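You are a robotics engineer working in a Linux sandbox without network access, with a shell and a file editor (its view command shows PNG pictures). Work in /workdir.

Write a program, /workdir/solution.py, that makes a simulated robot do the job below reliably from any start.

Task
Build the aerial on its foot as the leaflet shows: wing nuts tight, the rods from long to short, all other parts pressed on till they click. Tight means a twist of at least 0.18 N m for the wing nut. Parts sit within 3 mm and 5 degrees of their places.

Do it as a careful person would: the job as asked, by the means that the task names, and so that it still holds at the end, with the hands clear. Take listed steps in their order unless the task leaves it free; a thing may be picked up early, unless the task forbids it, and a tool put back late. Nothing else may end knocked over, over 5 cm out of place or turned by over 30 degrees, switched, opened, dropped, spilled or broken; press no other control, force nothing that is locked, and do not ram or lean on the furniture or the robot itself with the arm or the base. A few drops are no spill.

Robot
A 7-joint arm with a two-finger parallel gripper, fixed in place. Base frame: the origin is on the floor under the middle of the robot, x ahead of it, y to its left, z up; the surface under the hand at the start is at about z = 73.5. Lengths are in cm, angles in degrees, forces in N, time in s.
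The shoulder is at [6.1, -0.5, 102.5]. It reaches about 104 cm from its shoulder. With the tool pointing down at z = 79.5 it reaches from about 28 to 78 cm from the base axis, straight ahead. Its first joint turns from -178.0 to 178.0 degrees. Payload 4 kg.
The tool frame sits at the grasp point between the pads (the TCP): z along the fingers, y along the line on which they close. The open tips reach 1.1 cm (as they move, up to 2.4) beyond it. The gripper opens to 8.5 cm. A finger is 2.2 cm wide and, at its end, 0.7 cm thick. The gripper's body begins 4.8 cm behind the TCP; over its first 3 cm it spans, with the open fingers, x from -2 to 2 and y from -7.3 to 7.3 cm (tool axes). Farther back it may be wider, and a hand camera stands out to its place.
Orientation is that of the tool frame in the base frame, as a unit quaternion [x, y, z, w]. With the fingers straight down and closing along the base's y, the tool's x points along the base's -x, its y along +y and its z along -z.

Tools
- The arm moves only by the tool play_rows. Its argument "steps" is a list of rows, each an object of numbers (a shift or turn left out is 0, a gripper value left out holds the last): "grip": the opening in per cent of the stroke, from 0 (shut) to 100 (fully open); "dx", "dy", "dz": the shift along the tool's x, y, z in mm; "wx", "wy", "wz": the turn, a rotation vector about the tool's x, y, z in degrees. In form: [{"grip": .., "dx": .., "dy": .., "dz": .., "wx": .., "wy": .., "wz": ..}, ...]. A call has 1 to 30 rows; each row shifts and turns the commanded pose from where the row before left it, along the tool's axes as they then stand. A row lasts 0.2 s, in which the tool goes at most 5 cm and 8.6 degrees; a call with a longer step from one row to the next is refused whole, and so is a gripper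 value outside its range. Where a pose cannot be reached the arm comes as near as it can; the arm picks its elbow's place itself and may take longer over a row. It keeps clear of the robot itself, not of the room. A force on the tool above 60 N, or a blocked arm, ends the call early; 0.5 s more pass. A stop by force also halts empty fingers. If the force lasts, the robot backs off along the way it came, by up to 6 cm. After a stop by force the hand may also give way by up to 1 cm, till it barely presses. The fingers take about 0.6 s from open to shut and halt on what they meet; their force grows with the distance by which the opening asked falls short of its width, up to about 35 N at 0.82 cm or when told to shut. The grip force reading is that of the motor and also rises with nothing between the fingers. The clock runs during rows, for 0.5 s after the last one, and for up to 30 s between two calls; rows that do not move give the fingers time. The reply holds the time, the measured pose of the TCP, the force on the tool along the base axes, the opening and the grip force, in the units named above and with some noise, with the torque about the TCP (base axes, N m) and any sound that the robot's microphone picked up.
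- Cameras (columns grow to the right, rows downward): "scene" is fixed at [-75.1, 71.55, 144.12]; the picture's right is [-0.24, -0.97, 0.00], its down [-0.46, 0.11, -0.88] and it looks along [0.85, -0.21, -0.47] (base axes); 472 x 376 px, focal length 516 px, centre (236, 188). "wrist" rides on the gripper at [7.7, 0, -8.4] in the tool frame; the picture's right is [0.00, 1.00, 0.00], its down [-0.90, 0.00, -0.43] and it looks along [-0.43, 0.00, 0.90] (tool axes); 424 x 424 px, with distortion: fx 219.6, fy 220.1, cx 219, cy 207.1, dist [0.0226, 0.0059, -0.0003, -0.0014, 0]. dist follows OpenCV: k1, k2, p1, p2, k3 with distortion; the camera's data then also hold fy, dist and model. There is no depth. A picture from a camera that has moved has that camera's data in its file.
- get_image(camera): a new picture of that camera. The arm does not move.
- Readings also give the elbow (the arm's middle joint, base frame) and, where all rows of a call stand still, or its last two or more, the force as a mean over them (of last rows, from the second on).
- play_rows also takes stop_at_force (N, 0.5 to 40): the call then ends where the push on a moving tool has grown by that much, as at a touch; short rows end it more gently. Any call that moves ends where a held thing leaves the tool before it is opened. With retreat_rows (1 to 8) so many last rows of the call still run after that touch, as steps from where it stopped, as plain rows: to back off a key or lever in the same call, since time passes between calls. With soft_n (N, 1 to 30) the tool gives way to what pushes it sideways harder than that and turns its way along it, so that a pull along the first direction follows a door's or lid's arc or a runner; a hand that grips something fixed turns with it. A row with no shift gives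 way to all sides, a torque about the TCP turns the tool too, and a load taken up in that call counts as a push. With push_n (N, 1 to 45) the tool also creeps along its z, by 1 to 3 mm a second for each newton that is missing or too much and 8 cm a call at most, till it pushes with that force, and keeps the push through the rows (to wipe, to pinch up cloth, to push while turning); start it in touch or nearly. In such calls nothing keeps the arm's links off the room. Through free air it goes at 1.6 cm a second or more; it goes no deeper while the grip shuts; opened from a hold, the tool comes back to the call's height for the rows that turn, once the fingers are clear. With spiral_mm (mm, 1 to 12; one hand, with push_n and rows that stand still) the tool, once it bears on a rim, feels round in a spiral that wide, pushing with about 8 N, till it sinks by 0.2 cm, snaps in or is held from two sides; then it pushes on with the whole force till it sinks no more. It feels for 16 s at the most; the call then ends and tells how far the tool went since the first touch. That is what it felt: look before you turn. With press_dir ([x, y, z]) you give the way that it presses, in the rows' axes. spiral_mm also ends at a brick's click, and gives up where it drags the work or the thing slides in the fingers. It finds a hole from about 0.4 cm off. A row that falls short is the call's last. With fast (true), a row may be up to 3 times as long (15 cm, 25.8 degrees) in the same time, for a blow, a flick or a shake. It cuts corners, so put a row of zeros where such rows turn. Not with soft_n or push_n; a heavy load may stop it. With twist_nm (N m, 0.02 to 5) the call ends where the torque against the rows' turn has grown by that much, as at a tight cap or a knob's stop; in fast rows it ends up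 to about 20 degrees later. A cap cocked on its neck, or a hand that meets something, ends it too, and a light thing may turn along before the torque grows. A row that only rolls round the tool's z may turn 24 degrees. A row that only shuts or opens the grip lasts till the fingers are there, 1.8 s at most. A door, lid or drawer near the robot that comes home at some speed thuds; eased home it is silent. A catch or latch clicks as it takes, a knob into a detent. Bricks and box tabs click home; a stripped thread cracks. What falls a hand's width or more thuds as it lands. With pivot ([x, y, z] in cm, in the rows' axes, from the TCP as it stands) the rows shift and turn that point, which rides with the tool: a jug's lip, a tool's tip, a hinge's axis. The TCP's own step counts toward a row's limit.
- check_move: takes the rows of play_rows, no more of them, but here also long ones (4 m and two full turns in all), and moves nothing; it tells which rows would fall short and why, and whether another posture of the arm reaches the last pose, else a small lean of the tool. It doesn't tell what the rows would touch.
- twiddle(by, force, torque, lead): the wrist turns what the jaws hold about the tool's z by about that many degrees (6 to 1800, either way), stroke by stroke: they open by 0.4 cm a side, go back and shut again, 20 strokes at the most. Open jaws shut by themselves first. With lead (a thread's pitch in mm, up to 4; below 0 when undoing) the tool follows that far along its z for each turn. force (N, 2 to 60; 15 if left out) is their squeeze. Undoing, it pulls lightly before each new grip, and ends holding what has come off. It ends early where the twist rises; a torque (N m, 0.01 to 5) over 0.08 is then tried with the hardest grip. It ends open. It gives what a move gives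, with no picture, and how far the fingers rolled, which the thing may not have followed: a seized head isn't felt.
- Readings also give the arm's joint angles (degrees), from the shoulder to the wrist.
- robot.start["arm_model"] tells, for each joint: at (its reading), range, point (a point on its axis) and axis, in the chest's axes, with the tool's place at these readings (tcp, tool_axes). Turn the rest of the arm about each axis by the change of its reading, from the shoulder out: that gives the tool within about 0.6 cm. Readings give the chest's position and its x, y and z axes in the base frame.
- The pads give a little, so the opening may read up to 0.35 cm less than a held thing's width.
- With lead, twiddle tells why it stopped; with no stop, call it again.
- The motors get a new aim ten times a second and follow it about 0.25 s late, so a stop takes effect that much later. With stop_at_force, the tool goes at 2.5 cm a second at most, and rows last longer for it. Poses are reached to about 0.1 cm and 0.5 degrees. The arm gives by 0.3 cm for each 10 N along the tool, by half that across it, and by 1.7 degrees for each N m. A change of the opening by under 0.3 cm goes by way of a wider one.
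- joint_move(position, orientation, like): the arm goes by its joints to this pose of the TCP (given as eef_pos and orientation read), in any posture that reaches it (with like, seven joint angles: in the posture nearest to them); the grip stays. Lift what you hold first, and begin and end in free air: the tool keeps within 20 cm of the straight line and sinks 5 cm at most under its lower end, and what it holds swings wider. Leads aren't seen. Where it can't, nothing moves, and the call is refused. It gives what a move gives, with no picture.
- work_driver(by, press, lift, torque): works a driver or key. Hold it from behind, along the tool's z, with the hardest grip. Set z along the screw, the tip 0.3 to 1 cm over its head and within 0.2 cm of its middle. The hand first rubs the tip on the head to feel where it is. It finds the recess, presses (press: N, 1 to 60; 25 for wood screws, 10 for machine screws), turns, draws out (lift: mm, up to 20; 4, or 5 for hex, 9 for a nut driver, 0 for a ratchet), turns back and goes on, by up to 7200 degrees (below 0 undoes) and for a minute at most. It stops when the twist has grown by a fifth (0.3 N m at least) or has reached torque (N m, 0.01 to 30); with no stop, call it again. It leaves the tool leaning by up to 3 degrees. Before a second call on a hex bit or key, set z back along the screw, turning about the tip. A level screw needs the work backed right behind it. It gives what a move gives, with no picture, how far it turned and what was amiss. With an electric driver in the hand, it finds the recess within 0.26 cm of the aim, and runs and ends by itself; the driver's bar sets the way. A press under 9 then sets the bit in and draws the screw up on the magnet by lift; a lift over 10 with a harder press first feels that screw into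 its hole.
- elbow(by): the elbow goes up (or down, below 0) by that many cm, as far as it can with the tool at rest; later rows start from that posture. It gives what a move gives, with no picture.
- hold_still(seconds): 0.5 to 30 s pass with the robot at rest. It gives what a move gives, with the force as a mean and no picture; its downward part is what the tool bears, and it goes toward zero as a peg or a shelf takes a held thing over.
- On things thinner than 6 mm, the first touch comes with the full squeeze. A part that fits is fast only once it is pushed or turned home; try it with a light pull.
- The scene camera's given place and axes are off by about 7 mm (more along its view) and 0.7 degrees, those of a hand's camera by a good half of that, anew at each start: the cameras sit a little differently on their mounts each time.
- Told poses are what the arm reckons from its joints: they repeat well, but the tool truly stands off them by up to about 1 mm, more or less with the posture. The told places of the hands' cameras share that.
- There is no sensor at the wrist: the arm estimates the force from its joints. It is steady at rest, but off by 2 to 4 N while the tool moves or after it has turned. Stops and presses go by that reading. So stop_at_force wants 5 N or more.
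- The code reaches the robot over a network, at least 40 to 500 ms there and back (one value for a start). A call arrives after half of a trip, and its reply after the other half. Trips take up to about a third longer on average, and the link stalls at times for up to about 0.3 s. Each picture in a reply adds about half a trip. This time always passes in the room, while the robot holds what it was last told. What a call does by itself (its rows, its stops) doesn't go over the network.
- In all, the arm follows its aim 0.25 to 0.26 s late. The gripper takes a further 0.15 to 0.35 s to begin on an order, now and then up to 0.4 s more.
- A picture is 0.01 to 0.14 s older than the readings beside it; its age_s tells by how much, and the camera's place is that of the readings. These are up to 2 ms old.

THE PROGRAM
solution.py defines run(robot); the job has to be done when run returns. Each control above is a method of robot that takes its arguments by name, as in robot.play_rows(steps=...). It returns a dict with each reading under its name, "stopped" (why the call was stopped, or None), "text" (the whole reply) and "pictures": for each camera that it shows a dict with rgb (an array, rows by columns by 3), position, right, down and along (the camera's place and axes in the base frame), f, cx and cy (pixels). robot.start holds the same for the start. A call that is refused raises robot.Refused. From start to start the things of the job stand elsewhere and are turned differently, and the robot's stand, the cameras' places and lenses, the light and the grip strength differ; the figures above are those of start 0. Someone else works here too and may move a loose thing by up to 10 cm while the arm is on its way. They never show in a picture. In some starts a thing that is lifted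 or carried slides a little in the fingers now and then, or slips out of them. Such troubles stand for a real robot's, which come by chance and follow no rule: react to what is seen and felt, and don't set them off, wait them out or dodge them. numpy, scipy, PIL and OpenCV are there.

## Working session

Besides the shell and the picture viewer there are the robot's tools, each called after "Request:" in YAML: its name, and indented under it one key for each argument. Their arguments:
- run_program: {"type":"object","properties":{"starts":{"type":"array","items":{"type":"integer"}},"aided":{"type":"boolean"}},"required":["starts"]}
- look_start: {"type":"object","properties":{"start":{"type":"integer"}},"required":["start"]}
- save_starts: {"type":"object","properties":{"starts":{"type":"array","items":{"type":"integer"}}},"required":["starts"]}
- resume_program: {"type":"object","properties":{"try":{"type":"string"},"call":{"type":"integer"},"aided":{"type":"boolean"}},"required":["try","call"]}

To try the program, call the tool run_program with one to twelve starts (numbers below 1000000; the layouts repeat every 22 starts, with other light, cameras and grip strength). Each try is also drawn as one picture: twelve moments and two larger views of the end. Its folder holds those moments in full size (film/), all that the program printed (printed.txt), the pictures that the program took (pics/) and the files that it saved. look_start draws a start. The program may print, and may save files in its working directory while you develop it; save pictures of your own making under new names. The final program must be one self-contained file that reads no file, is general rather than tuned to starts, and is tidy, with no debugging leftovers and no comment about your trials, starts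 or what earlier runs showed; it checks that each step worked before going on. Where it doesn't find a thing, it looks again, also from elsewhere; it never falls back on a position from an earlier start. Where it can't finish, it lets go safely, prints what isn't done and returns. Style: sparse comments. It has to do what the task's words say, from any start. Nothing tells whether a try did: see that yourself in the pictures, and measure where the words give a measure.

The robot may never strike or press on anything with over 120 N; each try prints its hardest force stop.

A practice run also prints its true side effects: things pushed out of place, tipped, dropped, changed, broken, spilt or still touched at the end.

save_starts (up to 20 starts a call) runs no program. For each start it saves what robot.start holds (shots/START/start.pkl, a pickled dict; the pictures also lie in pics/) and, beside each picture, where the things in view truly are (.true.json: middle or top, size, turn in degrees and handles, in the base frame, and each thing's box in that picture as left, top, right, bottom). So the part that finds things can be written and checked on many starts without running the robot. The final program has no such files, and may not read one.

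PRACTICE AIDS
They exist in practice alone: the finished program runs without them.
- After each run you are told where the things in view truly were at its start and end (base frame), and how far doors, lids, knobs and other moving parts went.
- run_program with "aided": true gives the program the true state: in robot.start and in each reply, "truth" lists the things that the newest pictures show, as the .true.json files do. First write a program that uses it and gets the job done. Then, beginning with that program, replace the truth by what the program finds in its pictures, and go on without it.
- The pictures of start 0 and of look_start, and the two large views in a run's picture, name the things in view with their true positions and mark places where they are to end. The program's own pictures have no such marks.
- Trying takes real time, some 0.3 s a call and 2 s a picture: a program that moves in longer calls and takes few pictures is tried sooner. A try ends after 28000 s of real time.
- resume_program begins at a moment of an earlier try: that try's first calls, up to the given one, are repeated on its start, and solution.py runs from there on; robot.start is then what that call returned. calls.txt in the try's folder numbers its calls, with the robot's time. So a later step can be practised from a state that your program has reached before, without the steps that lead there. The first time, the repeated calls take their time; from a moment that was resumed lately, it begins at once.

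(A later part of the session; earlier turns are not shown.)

View /workdir/v/a.png

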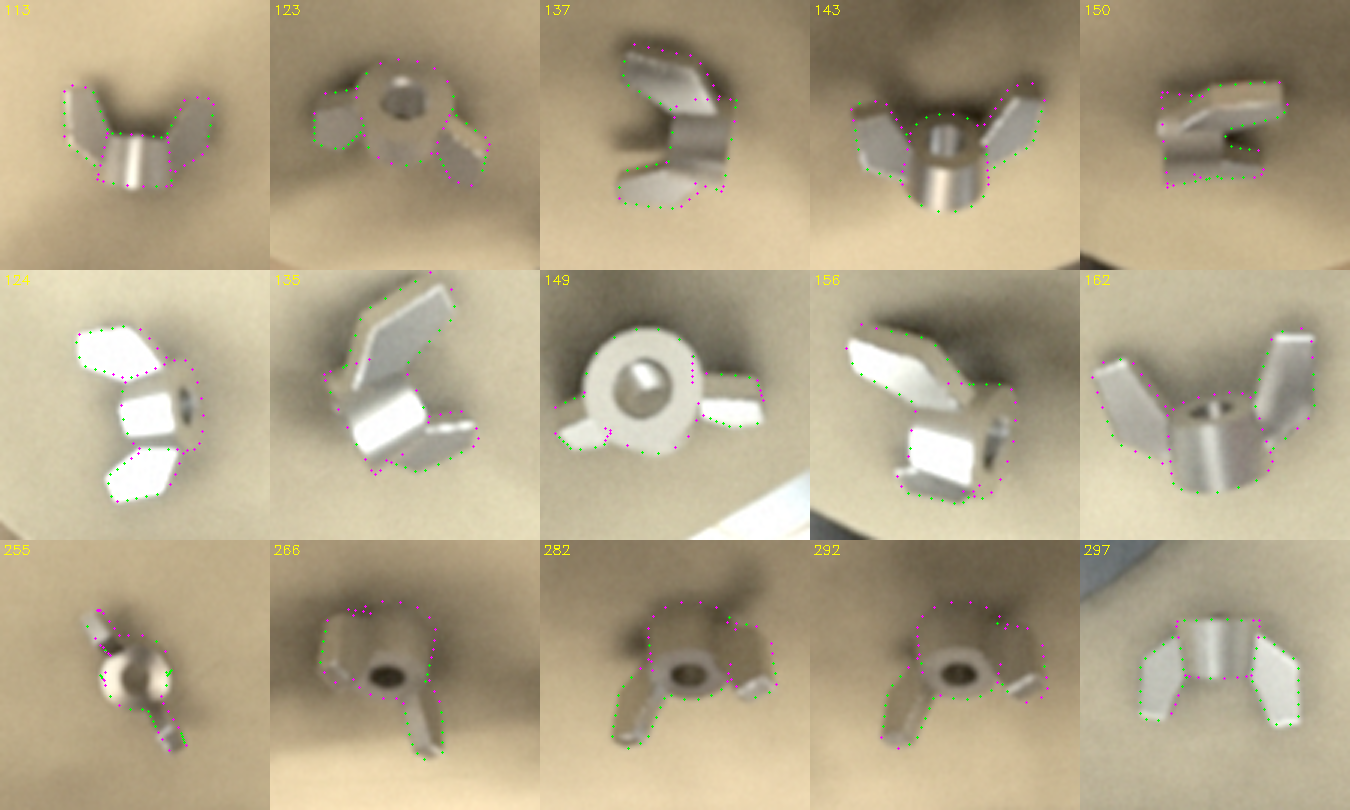

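```bash
cd /workdir && wc -l src/*.py && cat mk.sh && cat src/a_geo.py src/b_see.py
```

```text
  249 src/a_geo.py
  260 src/b_see.py
  221 src/c_arm.py
  336 src/d_parts.py
  173 src/e_plan.py
  519 src/f_job.py
   62 src/z_dev.py
 1820 total
#!/bin/sh
# ./mk.sh dev [extra.py] | ./mk.sh final
cd /workdir
if [ "$1" = final ]; then cat src/[a-y]_*.py | grep -v '#DEV' > solution.py; else cat src/[a-z]_*.py $2 > solution.py; fi
python3 -m py_compile solution.py && wc -l solution.py
"""Builds the television aerial on its foot, by the wrist camera and by touch.

Lengths are in cm, angles in degrees. A pose is a 4x4 matrix; a box is the 4x4
matrix that maps the cube [-1, 1]^3 onto it.
"""
import copy
import functools
import itertools

import cv2
import numpy as np
from numpy.linalg import inv, norm
from scipy.spatial.transform import Rotation

X, Y, Z = np.eye(3)
CUBE = np.array(list(itertools.product((-1., 1.), repeat=3)))


def first(items):
    return items[0]


# ---------------------------------------------------------------- geometry

def pose(place=(0, 0, 0), rotation=(0, 0, 0)):
    T = np.eye(4)
    T[:3, :3] = cv2.Rodrigues(np.radians(np.asarray(rotation, float)))[0]
    T[:3, 3] = place
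    return T


def turn(rotation):
    return pose(rotation=rotation)


def frame(place, y, z):
    x, z = unit(np.cross(y, z)), unit(np.array(z))
    return np.r_[np.c_[x, np.cross(z, x), z, place], [[0, 0, 0, 1]]]


def raised(T, height):
    return pose(height * Z) @ T


def moved_to(T, place):
    T = T.copy()
    T[:3, 3] = place
    return T


def apply(T, points):
    return np.asarray(points) @ T[:3, :3].T + T[:3, 3]


def unit(v):
    return v / np.maximum(norm(v, axis=-1, keepdims=True), 1e-9)


def rotation_of(T):
    return Rotation.from_matrix(T[:3, :3]).as_rotvec(degrees=True)


def angle(a, b):
    return np.degrees(np.arctan2(norm(np.cross(a, b)), np.dot(a, b)))


def swing(a, b):
    """The shortest turn from direction a to direction b, as a rotation vector."""
    return unit(np.cross(a, b)) * angle(a, b)


def bearing(v):
    return np.degrees(np.arctan2(v[1], v[0]))


def wrap(a, period=360):
    return (a + period / 2) % period - period / 2


def apart(A, B):
    return norm(A[:3, 3] - B[:3, 3]), norm(rotation_of(inv(A) @ B))


def between(A, B, share):
    T = A @ turn(rotation_of(inv(A) @ B) * share)
    return moved_to(T, A[:3, 3] + (B[:3, 3] - A[:3, 3]) * share)


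def stepped(poses, step, degrees=8):
    way = [poses[0]]
    for A, B in zip(poses, poses[1:]):
        count = int(max(np.divide(apart(A, B), (step, degrees)))) + 1
        way += [between(A, B, (i + 1) / count) for i in range(count)]
    return way


def box(low, high):
    low, high = np.array(low, float), np.array(high, float)
    return pose((low + high) / 2) @ np.diag([*abs(high - low) / 2, 1])


def bar(a, b, half_x, half_y):
    a, b = np.array(a, float), np.array(b, float)
    return pose((a + b) / 2, swing(Z, b - a)) @ np.diag([half_x, half_y, norm(b - a) / 2, 1])


def joined(groups):
    return np.concatenate([np.zeros((0, 4, 4)), *groups])


def corners(boxes):
    return np.vstack([apply(b, CUBE) for b in boxes])


def crossings(eye, points, boxes):
    """Where each line of sight enters each box: 0 at the eye, 1 at the point, inf if never."""
    B = inv(boxes)
    start = (B[:, :3, :3] @ eye + B[:, :3, 3])[:, :, None]
    step = B[:, :3, :3] @ (points - eye).T + 1e-12
    a, b = (-1 - start) / step, (1 - start) / step
    near, far = np.minimum(a, b).max(1), np.maximum(a, b).min(1)
    return np.where((near < far) & (far > 0), near, np.inf)


def gap(these, those, most=3.):
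    """The clearance between two sets of boxes, by separating axes."""
    spread = [abs(b[:, :3, :3]).sum(2) for b in (these, those)]
    offset = these[:, None, :3, 3] - those[None, :, :3, 3]
    i, j = np.nonzero((abs(offset) - spread[0][:, None] - spread[1][None]).max(2) < most)
    if not len(i):
        return most
    a, b = these[i, :3, :3].swapaxes(1, 2), those[j, :3, :3].swapaxes(1, 2)
    sides = np.concatenate([a, b], 1)
    mixed = np.cross(unit(a)[:, :, None], unit(b)[:, None]).reshape(-1, 9, 3) + 1e-7
    axes = unit(np.concatenate([sides, mixed], 1))
    room = abs(axes @ offset[i, j, :, None])[..., 0] - abs(axes @ sides.swapaxes(1, 2)).sum(2)
    return min(room.max(1).min(), most)


# ---------------------------------------------------------------- shapes

def samples(points, along, face1, face2, radius=0., sharp=False):
    """Rows of edge points. Sharp edges show against their own part too."""
    columns = np.broadcast_arrays(points, along, face1, face2)
    return np.hstack([*columns, np.tile([radius, sharp], (len(points), 1))])


def spaced(a, b, step):
    count = max(1, round(norm(b - a) / step))
    return a + (b - a) * ((np.arange(count) + .5) / count)[:, None]


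def circle(count, axis=Z):
    t = np.arange(count) * 2 * np.pi / count
    return apply(turn(swing(Z, axis)), np.c_[np.cos(t), np.sin(t), 0 * t])


def block(low, high, step=.4, sharp=False):
    B, edges = box(low, high), []
    for d, a, b in ((X, Y, Z), (Y, Z, X), (Z, X, Y)):
        for m, n in itertools.product((a, -a), (b, -b)):
            edges.append(samples(spaced(*apply(B, [m + n - d, m + n + d]), step), d, m, n, 0, sharp))
    return edges, [B]


def tube(path, radius, step=.6, sharp=False, ends=8):
    path, edges, solids = np.array(path, float), [], []
    for a, b in zip(path, path[1:]):
        edges += [samples(spaced(a, b, step), unit(b - a), 0, 0, r, sharp) for r in (radius, -radius)]
        solids.append(bar(a, b, .68 * radius, .68 * radius))
    for end, inner in (path[:2], path[:-3:-1]) if ends else ():
        axis = unit(end - inner)
        out = circle(ends, axis)
        edges.append(samples(end + radius * out, np.cross(axis, out), axis, out, 0, sharp))
    return edges, solids


def disc(radius, height, count, sharp=False):
    edges, _ = tube([0 * Z, height * Z], radius, sharp=sharp, ends=count)
    slab = box((-.96 * radius, -.26 * radius, 0), (.96 * radius, .26 * radius, height))
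    return edges, [turn(a * Z) @ slab for a in range(0, 180, 30)]


def ring(centre, radius, face=Z, count=10):
    out = circle(count, face)
    return [samples(centre + radius * out, np.cross(face, out), face, face, 0, True)], []


def patch(x0, y0, x1, y1, z, face=Z, step=.4):
    c = np.array([(x0, y0, z), (x1, y0, z), (x1, y1, z), (x0, y1, z), (x0, y0, z)], float)
    return [samples(spaced(a, b, step), unit(b - a), face, face, 0, True) for a, b in zip(c, c[1:])], []


def bores(places, radius, height):
    return [ring((x, y, z), radius, face) for x, y in places for z, face in ((height, Z), (0, -Z))]


def solid(*boxes):
    return [], list(boxes)


class Shape:
    def __init__(self, *pieces):
        self.edges = np.vstack([e for edges, _ in pieces for e in edges])
        self.solids = np.array([b for _, solids in pieces for b in solids])
        self.corners = corners(self.solids)
        self.middle = self.solids[0, :3, 3]


SIDES = (-1, 1)
ROD_AXIS, DISC_HEIGHT, BOARD_THICKNESS = 1.55, 1.65, 1.1
STUDS = [(0, -2.5), (0, 2.5)]
BOOM_HOLES = [(u, 0) for u in (-20, -14.2, -8.8, -4.6, -1.1, 1.1, 4.6, 9, 13.4, 17.8)]


def clip_legs(half):
    return [block((-half, s * .8, 0), (half, s * 1.1, .85), .3) for s in SIDES]


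def rod_shape(length, ends=8):
    return Shape(block((-.86, -1.41, .88), (.86, 1.41, 2.17), .3), *clip_legs(.86),
                 tube([(0, s * (length / 2 - .04), ROD_AXIS) for s in SIDES], .31, ends=ends))


def loop_path(side):
    t = np.linspace(0, np.pi, 9)
    bend = np.c_[1.4 * np.cos(t), side * (9.2 + 1.4 * np.sin(t)), 1.22 + 0 * t]
    return [(1.4, side * 2.4, 1.22), *bend, (-1.4, side * 2.4, 1.22)]


BOARD = Shape(block((-43, -19, -BOARD_THICKNESS), (43, 19, 0), 2, True))
FOOT = Shape(disc(6.78, 1., 64), patch(-1.7, -3.4, 1.7, 3.4, 6.6),
             solid(*disc(5.9, DISC_HEIGHT, 0)[1], box((-1, -1, 1), (1, 1, 6)), box((-1.7, -3.4, 5.9), (1.7, 3.4, 6.6))),
             *[tube([(x, y, 6.6), (x, y, 10.8)], .29, .3, True) for x, y in STUDS])
SADDLE = Shape(block((-1.8, -3.5, 0), (1.8, 3.5, .8), sharp=True), *bores(STUDS, .34, .8),
               solid(box((-1.35, -.25, .8), (1.35, .25, 1.5))))
BOOM = Shape(block((-22.07, -.75, 0), (19.93, .75, 1.5), 1.5, True), *bores(BOOM_HOLES, .3, 1.5),
             patch(19.3, -.75, 19.93, .75, 1.5), patch(-22.07, -.75, -21.44, .75, 1.5))
PLATE = Shape(block((-1.1, -3.5, 0), (1.1, 3.5, .9), sharp=True), *bores(STUDS, .33, .9))
NUT = Shape(solid(box((-.42, -.42, 0), (.42, .42, .95))), *[ring(.95 * Z, r, count=16) for r in (.31, .65)],
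            *[patch(s * 1.04, -.15, s * 1.45, .15, 1.78, step=.2) for s in SIDES],
            solid(*[box((s * 1.04, -.15, .7), (s * 1.45, .15, 1.78)) for s in SIDES]))
DIPOLE = Shape(block((-1.8, -2.3, .85), (1.8, 2.3, 2.5), sharp=True), *clip_legs(1.8),
               patch(-1, -1.5, 1, 1.5, 2.5), *[tube(loop_path(s), .3, ends=0) for s in SIDES])
ROD_GAUGE = Shape(solid(box((-.86, -1.41, 0), (.86, 1.41, 2.17))),
                  tube([(0, s * 12.5, ROD_AXIS) for s in SIDES], .31, .25, ends=0))
BALUN = Shape(block((-.95, -1.45, 0), (.95, 1.45, 2), .3),
              *[patch(s * .27, -.7, s * .55, .7, 2, step=.3) for s in SIDES])
COVER = Shape(block((-1.8, -2.3, 0), (1.8, 2.3, 1.4)))


# ---------------------------------------------------------------- pictures

class Camera:
    """What is learned about the wrist camera: its true seat and the board's colour."""

    def __init__(self):
        self.seat = np.zeros(6)
        self.white = np.array([165., 145., 110.], np.float32)


def tones(rgb, light):
    """Brightness, blueness and greenness; on the board the last two are 0 in any shade."""
    r, g, b = np.moveaxis(rgb, -1, 0)
    return np.stack([(r + g + b) / 3, b - r, 1.2 * g - .6 * (r + b)], -1) / (light[..., None] + .1)


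def blur(image, sigma):
    return cv2.GaussianBlur(image, (0, 0), sigma)


def sample(image, pixels, mode=cv2.INTER_LINEAR):
    pixels = pixels.astype(np.float32)
    return cv2.remap(image, pixels[..., 0], pixels[..., 1], mode, borderMode=cv2.BORDER_REPLICATE)


def told_place(picture):
    return frame(picture['position'], picture['down'], picture['along'])


class Shot:
    def __init__(self, picture, camera, tool, hand, carried=()):
        self.camera, self.tool, self.hand = camera, tool, hand
        self.in_front = tool @ joined([hand, *carried])
        self.focal = np.array([picture['f'], picture.get('fy', picture['f'])])
        self.centre = np.array([picture['cx'], picture['cy']])
        self.size = np.array(picture['rgb'].shape[1::-1])
        K = np.r_[np.c_[np.diag(self.focal), self.centre], [Z]]
        lens = np.array(picture.get('dist', np.zeros(5)), float)
        maps = cv2.initUndistortRectifyMap(K, lens, None, K, tuple(self.size), cv2.CV_32FC1)
        self.rgb = sample(picture['rgb'].astype(np.float32), np.dstack(maps), cv2.INTER_CUBIC).clip(0)
        self.told, self._grain = told_place(picture), None

    def in_tool_frame(self):
        other = copy.copy(self)
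        other.told, other.in_front = inv(self.tool) @ self.told, self.hand
        return other

    @property
    def place(self):
        return self.told @ pose(self.camera.seat[:3], self.camera.seat[3:])

    def project(self, points, place=None):
        q = apply(inv(self.place if place is None else place), points)
        return q[..., :2] / np.maximum(q[..., 2:], .1) * self.focal + self.centre

    def sees(self, points, blockers=()):
        pixels = self.project(points)
        seen = ((pixels > 8) & (pixels < self.size - 9)).all(1)
        boxes = joined([self.in_front, *blockers])
        seen[seen] = (crossings(self.place[:3, 3], points[seen], boxes) > .995).all(0)
        return seen

    def at_height(self, point, z):
        eye = self.place[:3, 3]
        return eye + (point - eye) * (z - eye[2]) / (point[2] - eye[2])

    def from_above(self, z, half, step):
        """Points of the level plane at z round the camera's aim, and the tones seen there."""
        centre = self.at_height(apply(self.place, Z - .2 * Y), z)
        u, v = np.meshgrid(*[np.arange(-half, half, step)] * 2)
        points = centre + np.stack([u, v, 0 * u], -1)
        rgb = sample(self.rgb, self.project(points)) / self.camera.white
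        tone = tones(rgb, rgb.mean(2))
        tone[..., 0] = np.log(rgb.mean(2) + .1)
        return points, tone

    @property
    def grain(self):
        """Edge direction at each pixel, as a doubled angle of length 0 to 1."""
        if self._grain is None:
            rgb = blur(self.rgb, .9) / self.camera.white
            tone = tones(rgb, rgb.mean(2))
            tone[..., 0] = .25 * np.log(rgb.mean(2) + .1)
            gy, gx = np.gradient(tone, axis=(0, 1))
            self._grain = ((gx + 1j * gy) ** 2).sum(2) / ((gx * gx + gy * gy).sum(2) + .035 ** 2)
        return self._grain


def on_face(edges):
    """Which edge points belong to tubes or to marks on a face, rather than to corners."""
    return (edges[:, 6:9] == edges[:, 9:12]).all(1)


class Outline:
    """The edge points of a shape that a shot shows, with their pixels and normals."""

    def __init__(self, shape, T, shot, blockers=()):
        e = shape.edges
        eye = apply(inv(T), shot.place[:3, 3])
        ray = eye - e[:, :3]
        grazing = .3 * on_face(e) * norm(ray, axis=1)
        facing = [(e[:, k:k + 3] * ray).sum(1) > grazing for k in (6, 9)]
        keep = (facing[0] != facing[1]) | (facing[0] & (e[:, 13] > 0)) | (e[:, 12] != 0)
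        e, ray = e[keep], ray[keep]
        points = e[:, :3] + e[:, 12:13] * unit(np.cross(e[:, 3:6], ray))
        own = crossings(eye, points + .03 * (e[:, 6:9] + e[:, 9:12]), shape.solids).min(0)
        keep = np.where(e[:, 13] > 0, own > 1, np.isinf(own))
        whole = max(keep.sum(), 1)
        keep[keep] = shot.sees(apply(T, points[keep]), blockers)
        self.shot, self.share = shot, keep.sum() / whole
        self.points, e = points[keep], e[keep]
        self.shiny = (e[:, 12] != 0) & (e[:, 13] == 0)
        self.detail, self.crosswise = on_face(e), abs(e[:, 4]) < .5
        self.pixels = shot.project(apply(T, self.points))
        self.along = unit(shot.project(apply(T, self.points + .01 * e[:, 3:6])) - self.pixels)
        self.normals = self.along[:, ::-1] * (-1, 1)

    def slide(self, reach):
        """The best match over shifts of the whole outline, and that shift in pixels."""
        if len(self.points) < 8:
            return -1., np.zeros(2)
        steps = np.linspace(-reach, reach, 2 * int(reach / 1.5) + 3)
        shifts = np.stack(np.meshgrid(steps, steps), -1).reshape(-1, 2)
        at = np.clip(np.rint(self.pixels + shifts[:, None]).astype(int), 0, self.shot.size - 1)
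        match = (self.shot.grain[at[..., 1], at[..., 0]] @ (self.normals @ (1, -1j)) ** 2).real
        return match.max() / (len(self.points) + 8), shifts[match.argmax()]

    def measure(self, reach):
        """Finds the picture's edge near each point: how far off it is and how clear."""
        if not len(self.points):
            self.offset = self.weight = self.support = np.zeros(0)
            return self
        t = np.arange(-reach - 1.5, reach + 1.6, .5)
        line = self.pixels[:, None] + t[:, None] * self.normals[:, None]
        rgb = np.array([sample(self.shot.rgb, line + s * self.along[:, None], cv2.INTER_CUBIC)
                        for s in (-1, 0, 1)]).clip(0) / self.shot.camera.white
        light = rgb.mean((0, 2, 3))
        tone = tones(rgb, np.where(self.shiny[:, None], rgb.mean(3), light[:, None])) * (.6, 1, 1)
        across = (tone[:, :, 4:] - tone[:, :, :-4]).mean(0)
        step, t = norm(across, axis=2), t[3:-3]
        peak = (step[:, 1:-1] >= step[:, 2:]) & (step[:, 1:-1] >= step[:, :-2])
        k = (step[:, 1:-1] * peak * np.exp(-(t / reach) ** 2)).argmax(1)
        i = np.arange(len(k))
        a, b, c = step[i, k], step[i, k + 1], step[i, k + 2]
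        along = np.mean([tone[2, i, k + j] - tone[0, i, k + j] for j in (1, 3, 5)], 0)
        skew = (along * across[i, k + 1]).sum(1) / (b * b + 1e-9)
        faint = np.where(self.shiny, .025, .055) + .022 / (light + .1)
        self.offset = t[k] + .25 * np.clip((a - c) / np.minimum(a - 2 * b + c, -1e-6), -1, 1)
        self.weight = peak[i, k] * b ** 3 / (b ** 3 + faint ** 3) / (1 + (skew / .45) ** 4)
        self.support = self.weight * np.exp(-.5 * (self.offset / .9) ** 2)
        return self

    def slopes(self, project):
        """How the points move across their edges with each of project's six arguments."""
        base = project(np.zeros(6))
        return np.stack([((project(1e-3 * d) - base) * self.normals).sum(1) * 1e3 for d in np.eye(6)], 1)


def nudged(T, x, pivot):
    """T shifted by x[:3] and turned by x[3:] about the pivot, along the pivot's axes."""
    return pivot @ pose(x[:3], x[3:]) @ inv(pivot) @ T


def robust_step(slopes, offset, weight, x, slack, scale):
    step = np.zeros(len(x))
    for _ in range(5):
        w = weight / (1 + ((offset - slopes @ step) / scale) ** 2)
        step = np.linalg.solve((slopes.T * w) @ slopes + np.diag(slack ** -2.),
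                               slopes.T @ (w * offset) - x / slack ** 2)
    return step


FLAT = np.array([2, 2, .01, .03, .03, 20])
LEVEL = np.array([2, 2, .3, .03, .03, 20])
FREE = np.array([2, 2, .5, 8, 8, 20])


class Fit:
    """Fits a shape to its edges in some shots. slack says how far the guess may be off."""

    def __init__(self, shape, guess, shots, slack=FLAT, blockers=(), reaches=(4, 3, 2, 2), axes=None):
        pivot = moved_to(np.eye(4) if axes is None else axes, apply(guess, shape.middle))
        x, T = np.zeros(6), guess
        for reach in reaches:
            lines = [Outline(shape, T, s, blockers).measure(reach) for s in shots]
            slopes = [o.slopes(lambda d: o.shot.project(apply(nudged(guess, x + d, pivot), o.points)))
                      for o in lines]
            x = x + robust_step(np.vstack(slopes), np.hstack([o.offset for o in lines]),
                                np.hstack([o.weight for o in lines]), x, slack, reach / 4)
            T = nudged(guess, x, pivot)
        self.lines = [Outline(shape, T, s, blockers).measure(2) for s in shots]
        support = np.hstack([o.support for o in self.lines])
        detail, crosswise = np.hstack([(o.detail, o.crosswise) for o in self.lines])
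        groups = [g for g in (support[detail], support[~detail]) if len(g) > 7] or [support]
        self.pose, self.share = T, sum(o.share for o in self.lines)
        self.score = np.prod([g.sum() / (len(g) + 3) for g in groups]) ** (1 / len(groups))
        self.detail, self.crosswise = (support[some].sum() / (some.sum() + 3) for some in (detail, crosswise))


def slid(shape, T, shot, reach, blockers=()):
    """The match and pose of a shape after its best level shift of up to reach."""
    outline = Outline(shape, T, shot, blockers)
    middle = apply(T, outline.points.mean(0) if len(outline.points) else shape.middle)
    depth = max(apply(inv(shot.place), middle)[2], 5)
    match, shift = outline.slide(reach * shot.focal[0] / depth)
    there = shot.at_height(middle + shot.place[:3, :2] @ (shift / shot.focal * depth), middle[2])
    return match, pose(there - middle) @ T


def calibrate(camera, T, lines):
    """Adjusts the camera's seat till all outlines of one level thing agree on its pose."""
    x, pivot = np.r_[camera.seat, np.zeros(6)], pose(T[:3, 3])
    for scale in (8, 3, 1, .5):
        slopes, offsets = [], []
        for o in lines:
            points = apply(nudged(T, x[6:], pivot), o.points)
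            by_seat = o.slopes(lambda d: o.shot.project(points, o.shot.place @ pose(d[:3], d[3:])))
            by_pose = o.slopes(lambda d: o.shot.project(apply(nudged(T, x[6:] + d, pivot), o.points)))
            slopes.append(np.c_[by_seat, by_pose])
            offsets.append(o.offset + ((o.pixels - o.shot.project(points)) * o.normals).sum(1))
        x = x + robust_step(np.vstack(slopes), np.hstack(offsets), np.hstack([o.weight for o in lines]),
                            x, np.r_[[.4] * 6, FLAT], scale)
        camera.seat = x[:6]
    return nudged(T, x[6:], pivot)


def calibrated_foot(camera, T, shots):
    for _ in range(2):
        fits = [Fit(FOOT, slid(FOOT, T, s, 1.5)[1], [s], LEVEL) for s in shots]
        log('cal', *[f.score for f in fits]) #DEV
        lines = [f.lines[0] for f in fits if f.score > .45]
        if len(lines) < len(shots) - 1:
            raise Trouble('the foot is not seen clearly from all sides')
        T = calibrate(camera, T, lines)
    return T


# Blobs that hint at a part: weights of the three tones, radius, least strength.
BLUE = (0, 1, 0), 2.3, .15
ORANGE = (0, -1, 0), 1.6, .1
GREEN = (0, 0, 1), 1.1, .06
RED = (0, -.5, -1), .5, .1
BLACK = (-1, .5, 0), 1., .1
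HOLE = (-1, 0, 0), .24, .07
PALE = (0, 1, 0), 1.5, .025
STEEL = (0, 1, 0), .55, .02
DISC = (-1, 1, 0), 5.5, .1


def blobs(shot, cue, z):
    """Where a shot shows such blobs, as points at height z."""
    weights, radius, least = cue
    step = min(radius / 2, .4)
    points, tone = shot.from_above(z, 1.2 * (shot.place[2, 3] - z), step)
    smooth = blur(tone @ np.float32(weights), radius / step)
    (yy, yx), (_, xx) = [np.gradient(g * (radius / step) ** 2) for g in np.gradient(smooth)]
    strength = np.sqrt(np.maximum(xx * yy - yx ** 2, 0)) * (xx < 0)
    return points[(strength > least) & (strength == cv2.dilate(strength, np.ones((7, 7))))]
```

```bash
cd /workdir && cat src/d_parts.py
```

```text
# ---------------------------------------------------------------- parts

class Kind:
    """How one sort of part looks, may lie, can be held and goes on.

    cues: blobs, each with the point of the part that it marks. rests: the part's directions
    that may point up. grips: middle, closing axis and width; the first is used to mount it,
    with the fingertips at height tips. tubes: middle and width of round places to hold it by.
    stroke: how far above its seat it can first touch.
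    """

    def __init__(self, name, shape, cues, rests, grips, tips, stroke, clicks=False, tubes=(), probe=None):
        self.name, self.shape, self.cues, self.rests = name, shape, cues, rests
        self.grips = [(np.array(middle, float), axis, width) for middle, axis, width in grips]
        self.tips, self.stroke, self.clicks = tips, stroke, clicks
        self.tubes, self.probe = tubes, probe or shape


def rod_kind(name, length):
    tubes = [((0, y, ROD_AXIS), .7) for y in (-5.3, -3.4, 3.4, 5.3)]
    return Kind(name, rod_shape(length), [(BLACK, 1.4 * Z)], (Z, X, -Z), [(1.5 * Z, X, 1.8)],
                tips=1.05, stroke=.85, clicks=True, tubes=tubes, probe=rod_shape(11, ends=0))


saddle = Kind('saddle', SADDLE, [(BLUE, .5 * Z)], (Z, unit(.2 * Y - Z), X),
              [(.4 * Z, X, 3.6)], tips=.15, stroke=4.3)
boom = Kind('boom', BOOM, [(RED, (19.6, 0, 1))], (Z, Y, -Y),
            [((-1.8, 0, .75), axis, 1.5) for axis in (Y, Z)], tips=.3, stroke=2.)
plate = Kind('clamp plate', PLATE, [(HOLE, (0, 2.5, .9))], (Z,),
             [(.45 * Z, X, 2.2)], tips=.18, stroke=2.)
nut = Kind('wing nut', NUT, [(HOLE, Z), (STEEL, Z)], (Z,),
           [(1.1 * Z, X, 2.95), (.7 * Z, Y, 1.35)], tips=.45, stroke=1.1)
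dipole = Kind('dipole', DIPOLE, [(PALE, 1.8 * Z)], (Z, -Z, X), [(1.7 * Z, X, 3.6)], tips=1.05, stroke=.85,
              clicks=True, tubes=[((x, y, 1.22), .6) for x in (-1.4, 1.4) for y in (-4.2, 4.2)])
balun = Kind('balun', BALUN, [(GREEN, Z)], (Z, X, Y, -Z),
             [(Z, X, 1.9), (Z, Y, 2.9), (Z, Z, 2)], tips=1.15, stroke=.9, clicks=True)
cover = Kind('cover', COVER, [(ORANGE, .75 * Z)], (Z, X, Y),
             [(.75 * Z, X, 3.6), (.75 * Z, Y, 4.6)], tips=.3, stroke=1.1, clicks=True)
reflector = rod_kind('reflector', 25)
long_rod = rod_kind('long rod', 18)
medium_rod = rod_kind('medium rod', 15.5)
short_rod = rod_kind('short rod', 13)
RODS = reflector, long_rod, medium_rod, short_rod
FAMILIES = (saddle,), (cover,), (balun,), (boom,), RODS, (dipole,), (plate,), (nut,)

# The leaflet's steps: each part and its seat in the foot's frame, x towards the red cap.
LEAFLET = [(saddle, (0, 0, 6.6)), (boom, (0, 0, 7.4)), (plate, (0, 0, 8.9)),
           (nut, (0, -2.5, 9.8)), (nut, (0, 2.5, 9.8)),
           (dipole, (-14.2, 0, 8.07)), (reflector, (-20, 0, 8.07)),
           (balun, (-14.2, 0, 9.67)), (cover, (-14.2, 0, 10.57)),
           (long_rod, (-8.8, 0, 8.07)), (long_rod, (-4.6, 0, 8.07)),
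           (medium_rod, (4.6, 0, 8.07)), (medium_rod, (9, 0, 8.07)),
           (short_rod, (13.4, 0, 8.07)), (short_rod, (17.8, 0, 8.07))]


def centred(shape, T, shots, slack, blockers=()):
    """The best of several fits along a rod, going by the edges that cross it."""
    fits = [Fit(shape, T @ pose(y * Y), shots, slack, blockers, (3, 2, 2)) for y in (0, -.35, .35, -.7, .7)]
    return max(fits, key=lambda fit: fit.crosswise)


def rod_by_length(kinds, T, shots, slack, blockers=()):
    """The kind of rod that goes on just as far as the tube's edges do."""
    lines = Fit(ROD_GAUGE, T, shots, slack, blockers, (2, 2)).lines
    out, clear = np.hstack([(abs(o.points[:, 1]), o.weight) for o in lines])
    usual = clear[out < 6].sum() / max((out < 6).sum(), 1)
    return max(kinds, key=lambda kind: (clear - .55 * usual)[out < kind.shape.corners[:, 1].max()].sum())


class Part:
    def __init__(self, kind, T, score=1.):
        self.kind, self.pose, self.score = kind, T, score

    @property
    def boxes(self):
        return self.pose @ self.kind.shape.solids

    @property
    def middle(self):
        return apply(self.pose, self.kind.shape.middle)


# ---------------------------------------------------------------- bench

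TABLE_HEIGHT = 73.5
DOUBTFUL, LIKELY, SURE = .36, .48, .6
STAND = box((-25, -15, 0), (15, 15, 108))


def largest_patch(mask, points):
    mask = cv2.morphologyEx(mask.astype(np.uint8), cv2.MORPH_OPEN, np.ones((3, 3)))
    contours = cv2.findContours(mask, cv2.RETR_EXTERNAL, cv2.CHAIN_APPROX_SIMPLE)[0]
    contour = max(contours, key=cv2.contourArea, default=np.zeros((1, 1, 2), int))[:, 0]
    return points[contour[:, 1], contour[:, 0], :2].astype(np.float32)


class Bench:
    """What is known of the board, the leaflet, the aerial and the loose parts."""

    def __init__(self):
        self.level = TABLE_HEIGHT + BOARD_THICKNESS
        self.foot, self.board, self.surveys = None, None, 0
        self.leaflet, self.mounted, self.loose, self.carried, self.mistaken = [], [], [], [], []

    @property
    def todo(self):
        return [(kind, place) for kind, place in LEAFLET
                if not any(p.kind is kind and np.allclose(p.pose[:3, 3], place) for p in self.mounted)]

    @property
    def rods_left(self):
        return [kind for kind in RODS if kind in dict(self.todo)]

    def landmarks(self):
        """Shapes, their poses on the foot and what hides them; the last shows best how the foot is turned."""
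        parts = [p for p in self.mounted if p.kind in (saddle, boom)][-1:]
        return [(FOOT, np.eye(4), joined([p.boxes for p in self.mounted])),
                *[(p.kind.shape, p.pose, joined([q.boxes for q in self.mounted if q is not p])) for p in parts]]

    def spot_foot(self, shot):
        shape, base, hiding = self.landmarks()[-1]
        fits = []
        for seed in blobs(shot, DISC, self.level + 1):
            facing = bearing(seed) - 90 if self.foot is None else bearing(self.foot[:3, 0])
            rough = Fit(FOOT, slid(FOOT, pose(seed - Z, facing * Z), shot, 3.5)[1], [shot])
            if rough.score > .25:
                turns = [rough.pose @ turn(yaw * Z) for yaw in range(-90, 90, 3)]
                T = max((slid(shape, T @ base, shot, .4, [T @ hiding]) for T in turns), key=first)[1]
                fit = Fit(shape, T, [shot], FLAT, [T @ inv(base) @ hiding])
                fits.append((fit.score * min(rough.share / .7, 1), fit.pose @ inv(base)))
        score, T = max(fits, key=first, default=(0, None))
        log('foot', *[f[0] for f in fits]) #DEV
        self.foot = T if score > LIKELY else self.foot
        return score > LIKELY

    def track_foot(self, shot):
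        """Follows small shifts of the foot; tells whether it is still about where it was."""
        for shape, base, hiding in self.landmarks():
            blockers = [self.foot @ hiding]
            fit = Fit(shape, slid(shape, self.foot @ base, shot, .8, blockers)[1], [shot], FLAT, blockers)
            log('track', fit.score, fit.share, delta(inv(self.foot @ base) @ fit.pose)) #DEV
            if fit.share > .25 and fit.score < DOUBTFUL:
                return False
        if fit.share > .25:
            self.foot = fit.pose @ inv(base)
        return True

    def sits(self, part, shots):
        """Whether the shots agree with a part being in its place on the aerial."""
        T = self.foot @ part.pose
        fit = Fit(part.kind.shape, T, shots, FLAT, [self.aerial([p for p in self.mounted if p is not part])])
        log('sits', part.kind.name, fit.score, fit.share, delta(inv(T) @ fit.pose)) #DEV
        return fit.share < .3 or fit.score > DOUBTFUL - .08 and np.less(apart(T, fit.pose), (.3, 5)).all()

    def map_board(self, shot):
        """Finds the board's edges and the leaflet that stands behind it."""
        blockers = [self.aerial()]
        guess = max((slid(BOARD, self.foot @ turn(a * Z), shot, 10, blockers) for a in range(-15, 16)), key=first)[1]
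        fit = Fit(BOARD, guess, [shot], FLAT, blockers, (6, 4, 3, 2, 2))
        log('board', fit.score, fit.share, delta(inv(self.foot) @ fit.pose)) #DEV
        if fit.score < DOUBTFUL:
            raise Trouble("the board's edges are not seen")
        frame, half = fit.pose, BOARD.corners.max(0)[:2]
        self.board = frame @ BOARD.solids[0]

        points, tone = shot.from_above(self.level, 62, .3)
        tone, flat = blur(tone, .7), apply(inv(frame), points)
        seen = shot.sees(points.reshape(-1, 3)).reshape(tone.shape[:2])
        paper = seen & (tone[..., 0] > -.2) & (tone[..., 1] > .04) & (abs(flat[..., 1] - half[1] - 11) < 10)
        rim = cv2.approxPolyDP(cv2.convexHull(largest_patch(paper & (abs(flat[..., 0]) < half[0]), flat)), 1, True)
        edges = [(a, b) for a, b in zip(rim[:, 0], np.roll(rim[:, 0], -1, 0)) if abs(b[0] - a[0]) > 25]
        whole_side = half * (-1, 1) + (0, 3), half + (0, 3)
        a, b = min(edges, key=lambda e: e[0][1] + e[1][1], default=whole_side)
        foot = frame @ pose((*(a + b) / 2, 0), wrap(bearing(b - a), 180) * Z)
        reach = norm(b - a) / 2 + 1
        self.leaflet = [[foot @ turn(-28 * X) @ box((-reach, 0, -1), (reach, 15, 30))]]

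    def inside(self, points):
        """How far points lie inside the board's edges, along its length and its width."""
        return (1 - abs(apply(inv(self.board), points)[..., :2])) * norm(self.board[:3, :2], axis=0)

    def levels(self, point):
        inside = self.inside(point).min()
        on_foot = norm((point - self.foot[:3, 3])[:2]) < 7.5
        options = (0, inside > -2), (-BOARD_THICKNESS, inside < 2), (DISC_HEIGHT, on_foot)
        return [self.level + z for z, possible in options if possible]

    def ground(self):
        table = self.board @ box((-2, -1.1, -5), (2, 4, -1))
        return np.array([self.board, table])

    def aerial(self, mounted=None):
        parts = self.mounted if mounted is None else mounted
        return self.foot @ joined([FOOT.solids, *[p.boxes for p in parts]])

    def fixtures(self, mounted=None):
        return joined([[STAND], *self.leaflet, *([] if self.foot is None else [self.aerial(mounted)])])

    def clutter(self, but=None):
        return joined([p.boxes for p in self.loose if p is not but])

    def wanted(self, kinds):
        """How many parts of these kinds are still to be mounted and not on record."""
        needed = sum(kind in kinds for kind, _ in self.todo)
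        return needed - sum(p.kind in kinds for p in self.loose + self.carried)

    def search(self, shots, other_shots=(), least=DOUBTFUL):
        """Puts the missing parts that the shots show on record."""
        for family in FAMILIES:
            if self.wanted(family) > 0:
                found = self.spot(family, self.wanted(family), shots, other_shots)
                log('search', *found) if len(shots) == 1 else 0 #DEV
                self.loose += [p for p in found if p.score > least]

    def review(self, shot, near):
        """Strikes parts near a point from the record where the shot shows them gone."""
        for part in list(self.loose):
            if 0 < norm(part.middle - near) < 17:
                fit = Fit(part.kind.shape, part.pose, [shot], FLAT, [self.fixtures(), self.clutter(part)], (4, 2))
                if fit.share > .7 and fit.score < DOUBTFUL - .08:
                    log('gone', part, fit.score) #DEV
                    self.loose.remove(part)

    def confirm(self, part, shots):
        """Measures a part afresh; strikes it from the record if it is not there."""
        family = next(f for f in FAMILIES if part.kind in f)
        blockers = [self.fixtures(), self.clutter(part)]
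        guesses = [slid(part.kind.probe, part.pose, shots[0], .7, blockers)[1]]
        anchor = part.kind.shape.middle
        if part.kind is boom:
            guesses += [guesses[0] @ pose(anchor, roll * X) @ pose(-anchor) for roll in (-90, 90)]
            guesses = [T for T in guesses if T[2, 2] > -.5]
        else:
            guesses += self.guesses(part.kind, apply(guesses[0], anchor), anchor, shots[0], blockers)
        found = self.identify(family, [part.pose, *guesses], shots, blockers)
        log('confirm', part, found) #DEV
        if found.score < DOUBTFUL:
            self.loose.remove(part)
            self.mistaken.append(part)
            return False
        part.kind, part.pose, part.score = found.kind, found.pose, found.score
        return True

    def spot(self, family, count, shots, other_shots):
        seeds = [(norm((seed - shot.place[:3, 3])[:2]), seed, anchor, shot)
                 for shot in shots for cue, anchor in family[0].cues for seed in blobs(shot, cue, self.level + 1)
                 if (self.inside(seed) > (-25, -14)).all() and apply(inv(self.board), seed)[1] > -1.03]
        found, tried = [], np.zeros((0, 3))
        for _, seed, anchor, shot in sorted(seeds, key=first):
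            sure = [p.boxes for p in found if p.score > SURE]
            blockers = [self.fixtures(), self.clutter(), *sure]
            if len(sure) >= count:
                break
            if (norm(tried - seed, axis=1) < .6).sum() > 1:
                continue
            if shot.sees(shot.at_height(seed, self.level) + .35 * circle(4), blockers).all():
                tried = np.vstack([tried, seed])
                others = [s for s in (*shots, *other_shots) if s is not shot and s.sees(seed[None], blockers)[0]]
                views = [shot] + sorted(others, key=lambda s: norm(s.place[:3, 3] - seed))[:2]
                part = self.identify(family, self.guesses(family[0], seed, anchor, shot, blockers), views, blockers)
                part.score -= .12 * sum(p.kind in family and norm(p.middle - part.middle) < 1.5 for p in self.mistaken)
                found.append(part)
        kept = []
        for part in sorted(found, key=lambda p: -p.score):
            if part.score > DOUBTFUL and gap(part.boxes, joined([self.clutter(), *[p.boxes for p in kept]])) > -.25:
                kept.append(part)
        self.spare = kept[count:] #DEV
        return kept[:count]

    def guesses(self, kind, seed, anchor, shot, blockers):
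        """Rough poses of a part whose anchor shows at the seed, for each way it may lie."""
        span = norm(kind.probe.corners - anchor, axis=1).max()
        inside = self.inside(seed)
        k = inside.argmin()
        outward = unit(self.board[:3, k]) * np.sign(apply(inv(self.board), seed)[k])
        leans = (0, 17, 34) if abs(inside[k]) < 2.5 and 2 < span < 5 else (0,)
        best = []
        for up, lean in itertools.product(kind.rests, leans):
            lying = turn(swing(up, Z) if up[2] > -1 else 180 * Y)
            half_turn = abs(up[2]) == 1 and not np.any(anchor[:2])
            tried = []
            for yaw in np.arange(0, 180 if half_turn else 360, np.clip(30 / span, 2, 12)):
                T = turn(lean * np.cross(Z, outward)) @ turn(yaw * Z) @ lying
                height = apply(T, anchor)[2] - apply(T, kind.probe.corners)[:, 2].min()
                place = shot.at_height(seed, np.mean(self.levels(seed)) + height)
                tried.append(slid(kind.probe, moved_to(T, place - apply(T, anchor)), shot, .6, blockers))
            best.append(max(tried, key=first))
        top = max(best, key=first)[0]
        return [T for i, (match, T) in enumerate(best) if match > max(.22, (.7 if i else .4) * top)]

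    def could_lie(self, shape, T):
        """Whether a part in this pose has ground under its middle and is not sunk into it."""
        ground, under = joined([self.ground(), self.aerial([])]), apply(T, shape.middle)
        under[2] = apply(T, shape.corners)[:, 2].min()
        return gap(box(under - .3, under + .3)[None], ground) < .1 and gap(T @ shape.solids, ground) > -.3

    def could_lean(self, boxes, blockers):
        """Whether a part in this pose has the board's edge or another thing to lean on."""
        inside = self.inside(corners(boxes)).min(1)
        propped = inside.min() < .5 and inside.max() > -.5 or gap(boxes, joined(blockers)) < .3
        return propped and -.35 < gap(boxes, joined([self.ground(), *blockers])) < .6

    def settle(self, shape, guess, shots, blockers):
        """The best fit near a guess: flat on the board or table unless it clearly leans."""
        free = Fit(shape, guess, shots, FREE, blockers, (6, 4, 3, 3, 2, 2))
        starts = [T for T in (free.pose, guess) if abs(T[2, :3]).max() > np.cos(np.radians(12))]
        fits = [(free.score - (.04 if self.could_lean(free.pose @ shape.solids, blockers) else .3), free)]
        for T in starts[:1]:
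            middle = apply(T, shape.middle)
            level = T @ turn(swing(np.round(T[2, :3]), T[2, :3]))
            level = pose(middle - apply(level, shape.middle)) @ level
            for z in self.levels(middle):
                drop = z - apply(level, shape.corners)[:, 2].min()
                place = shots[0].at_height(middle, middle[2] + drop)
                flat = Fit(shape, pose(place - middle) @ level, shots, FLAT, blockers, (3, 2, 2))
                fits.append((flat.score - (0 if self.could_lie(shape, flat.pose) else .15), flat))
        merit, fit = max(fits, key=first)
        return merit - .03 * (fit.pose[2, 2] < .7), fit

    def identify(self, family, guesses, shots, blockers):
        """The part of a family that explains the shots best, with a score from 0 to 1."""
        if not guesses:
            return Part(family[0], np.eye(4), 0)
        settled = [self.settle(family[0].probe, T, shots, blockers) for T in guesses]
        merit, rough = max(settled, key=lambda s: s[0] + .12 * s[1].detail)
        slack = FLAT if abs(rough.pose[2, :3]).max() > .99999 else FREE
        kind, T = family[0], rough.pose
        if family is RODS and merit > DOUBTFUL:
            T = centred(kind.probe, T, shots, slack, blockers).pose
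            kind = rod_by_length(self.rods_left, T, shots, slack, blockers)
        fit = Fit(kind.shape, T, shots, slack, blockers, (2, 2))
        part = Part(kind, fit.pose, merit * min(fit.share / .7, 1))
        part.fit = fit #DEV
        return part
```

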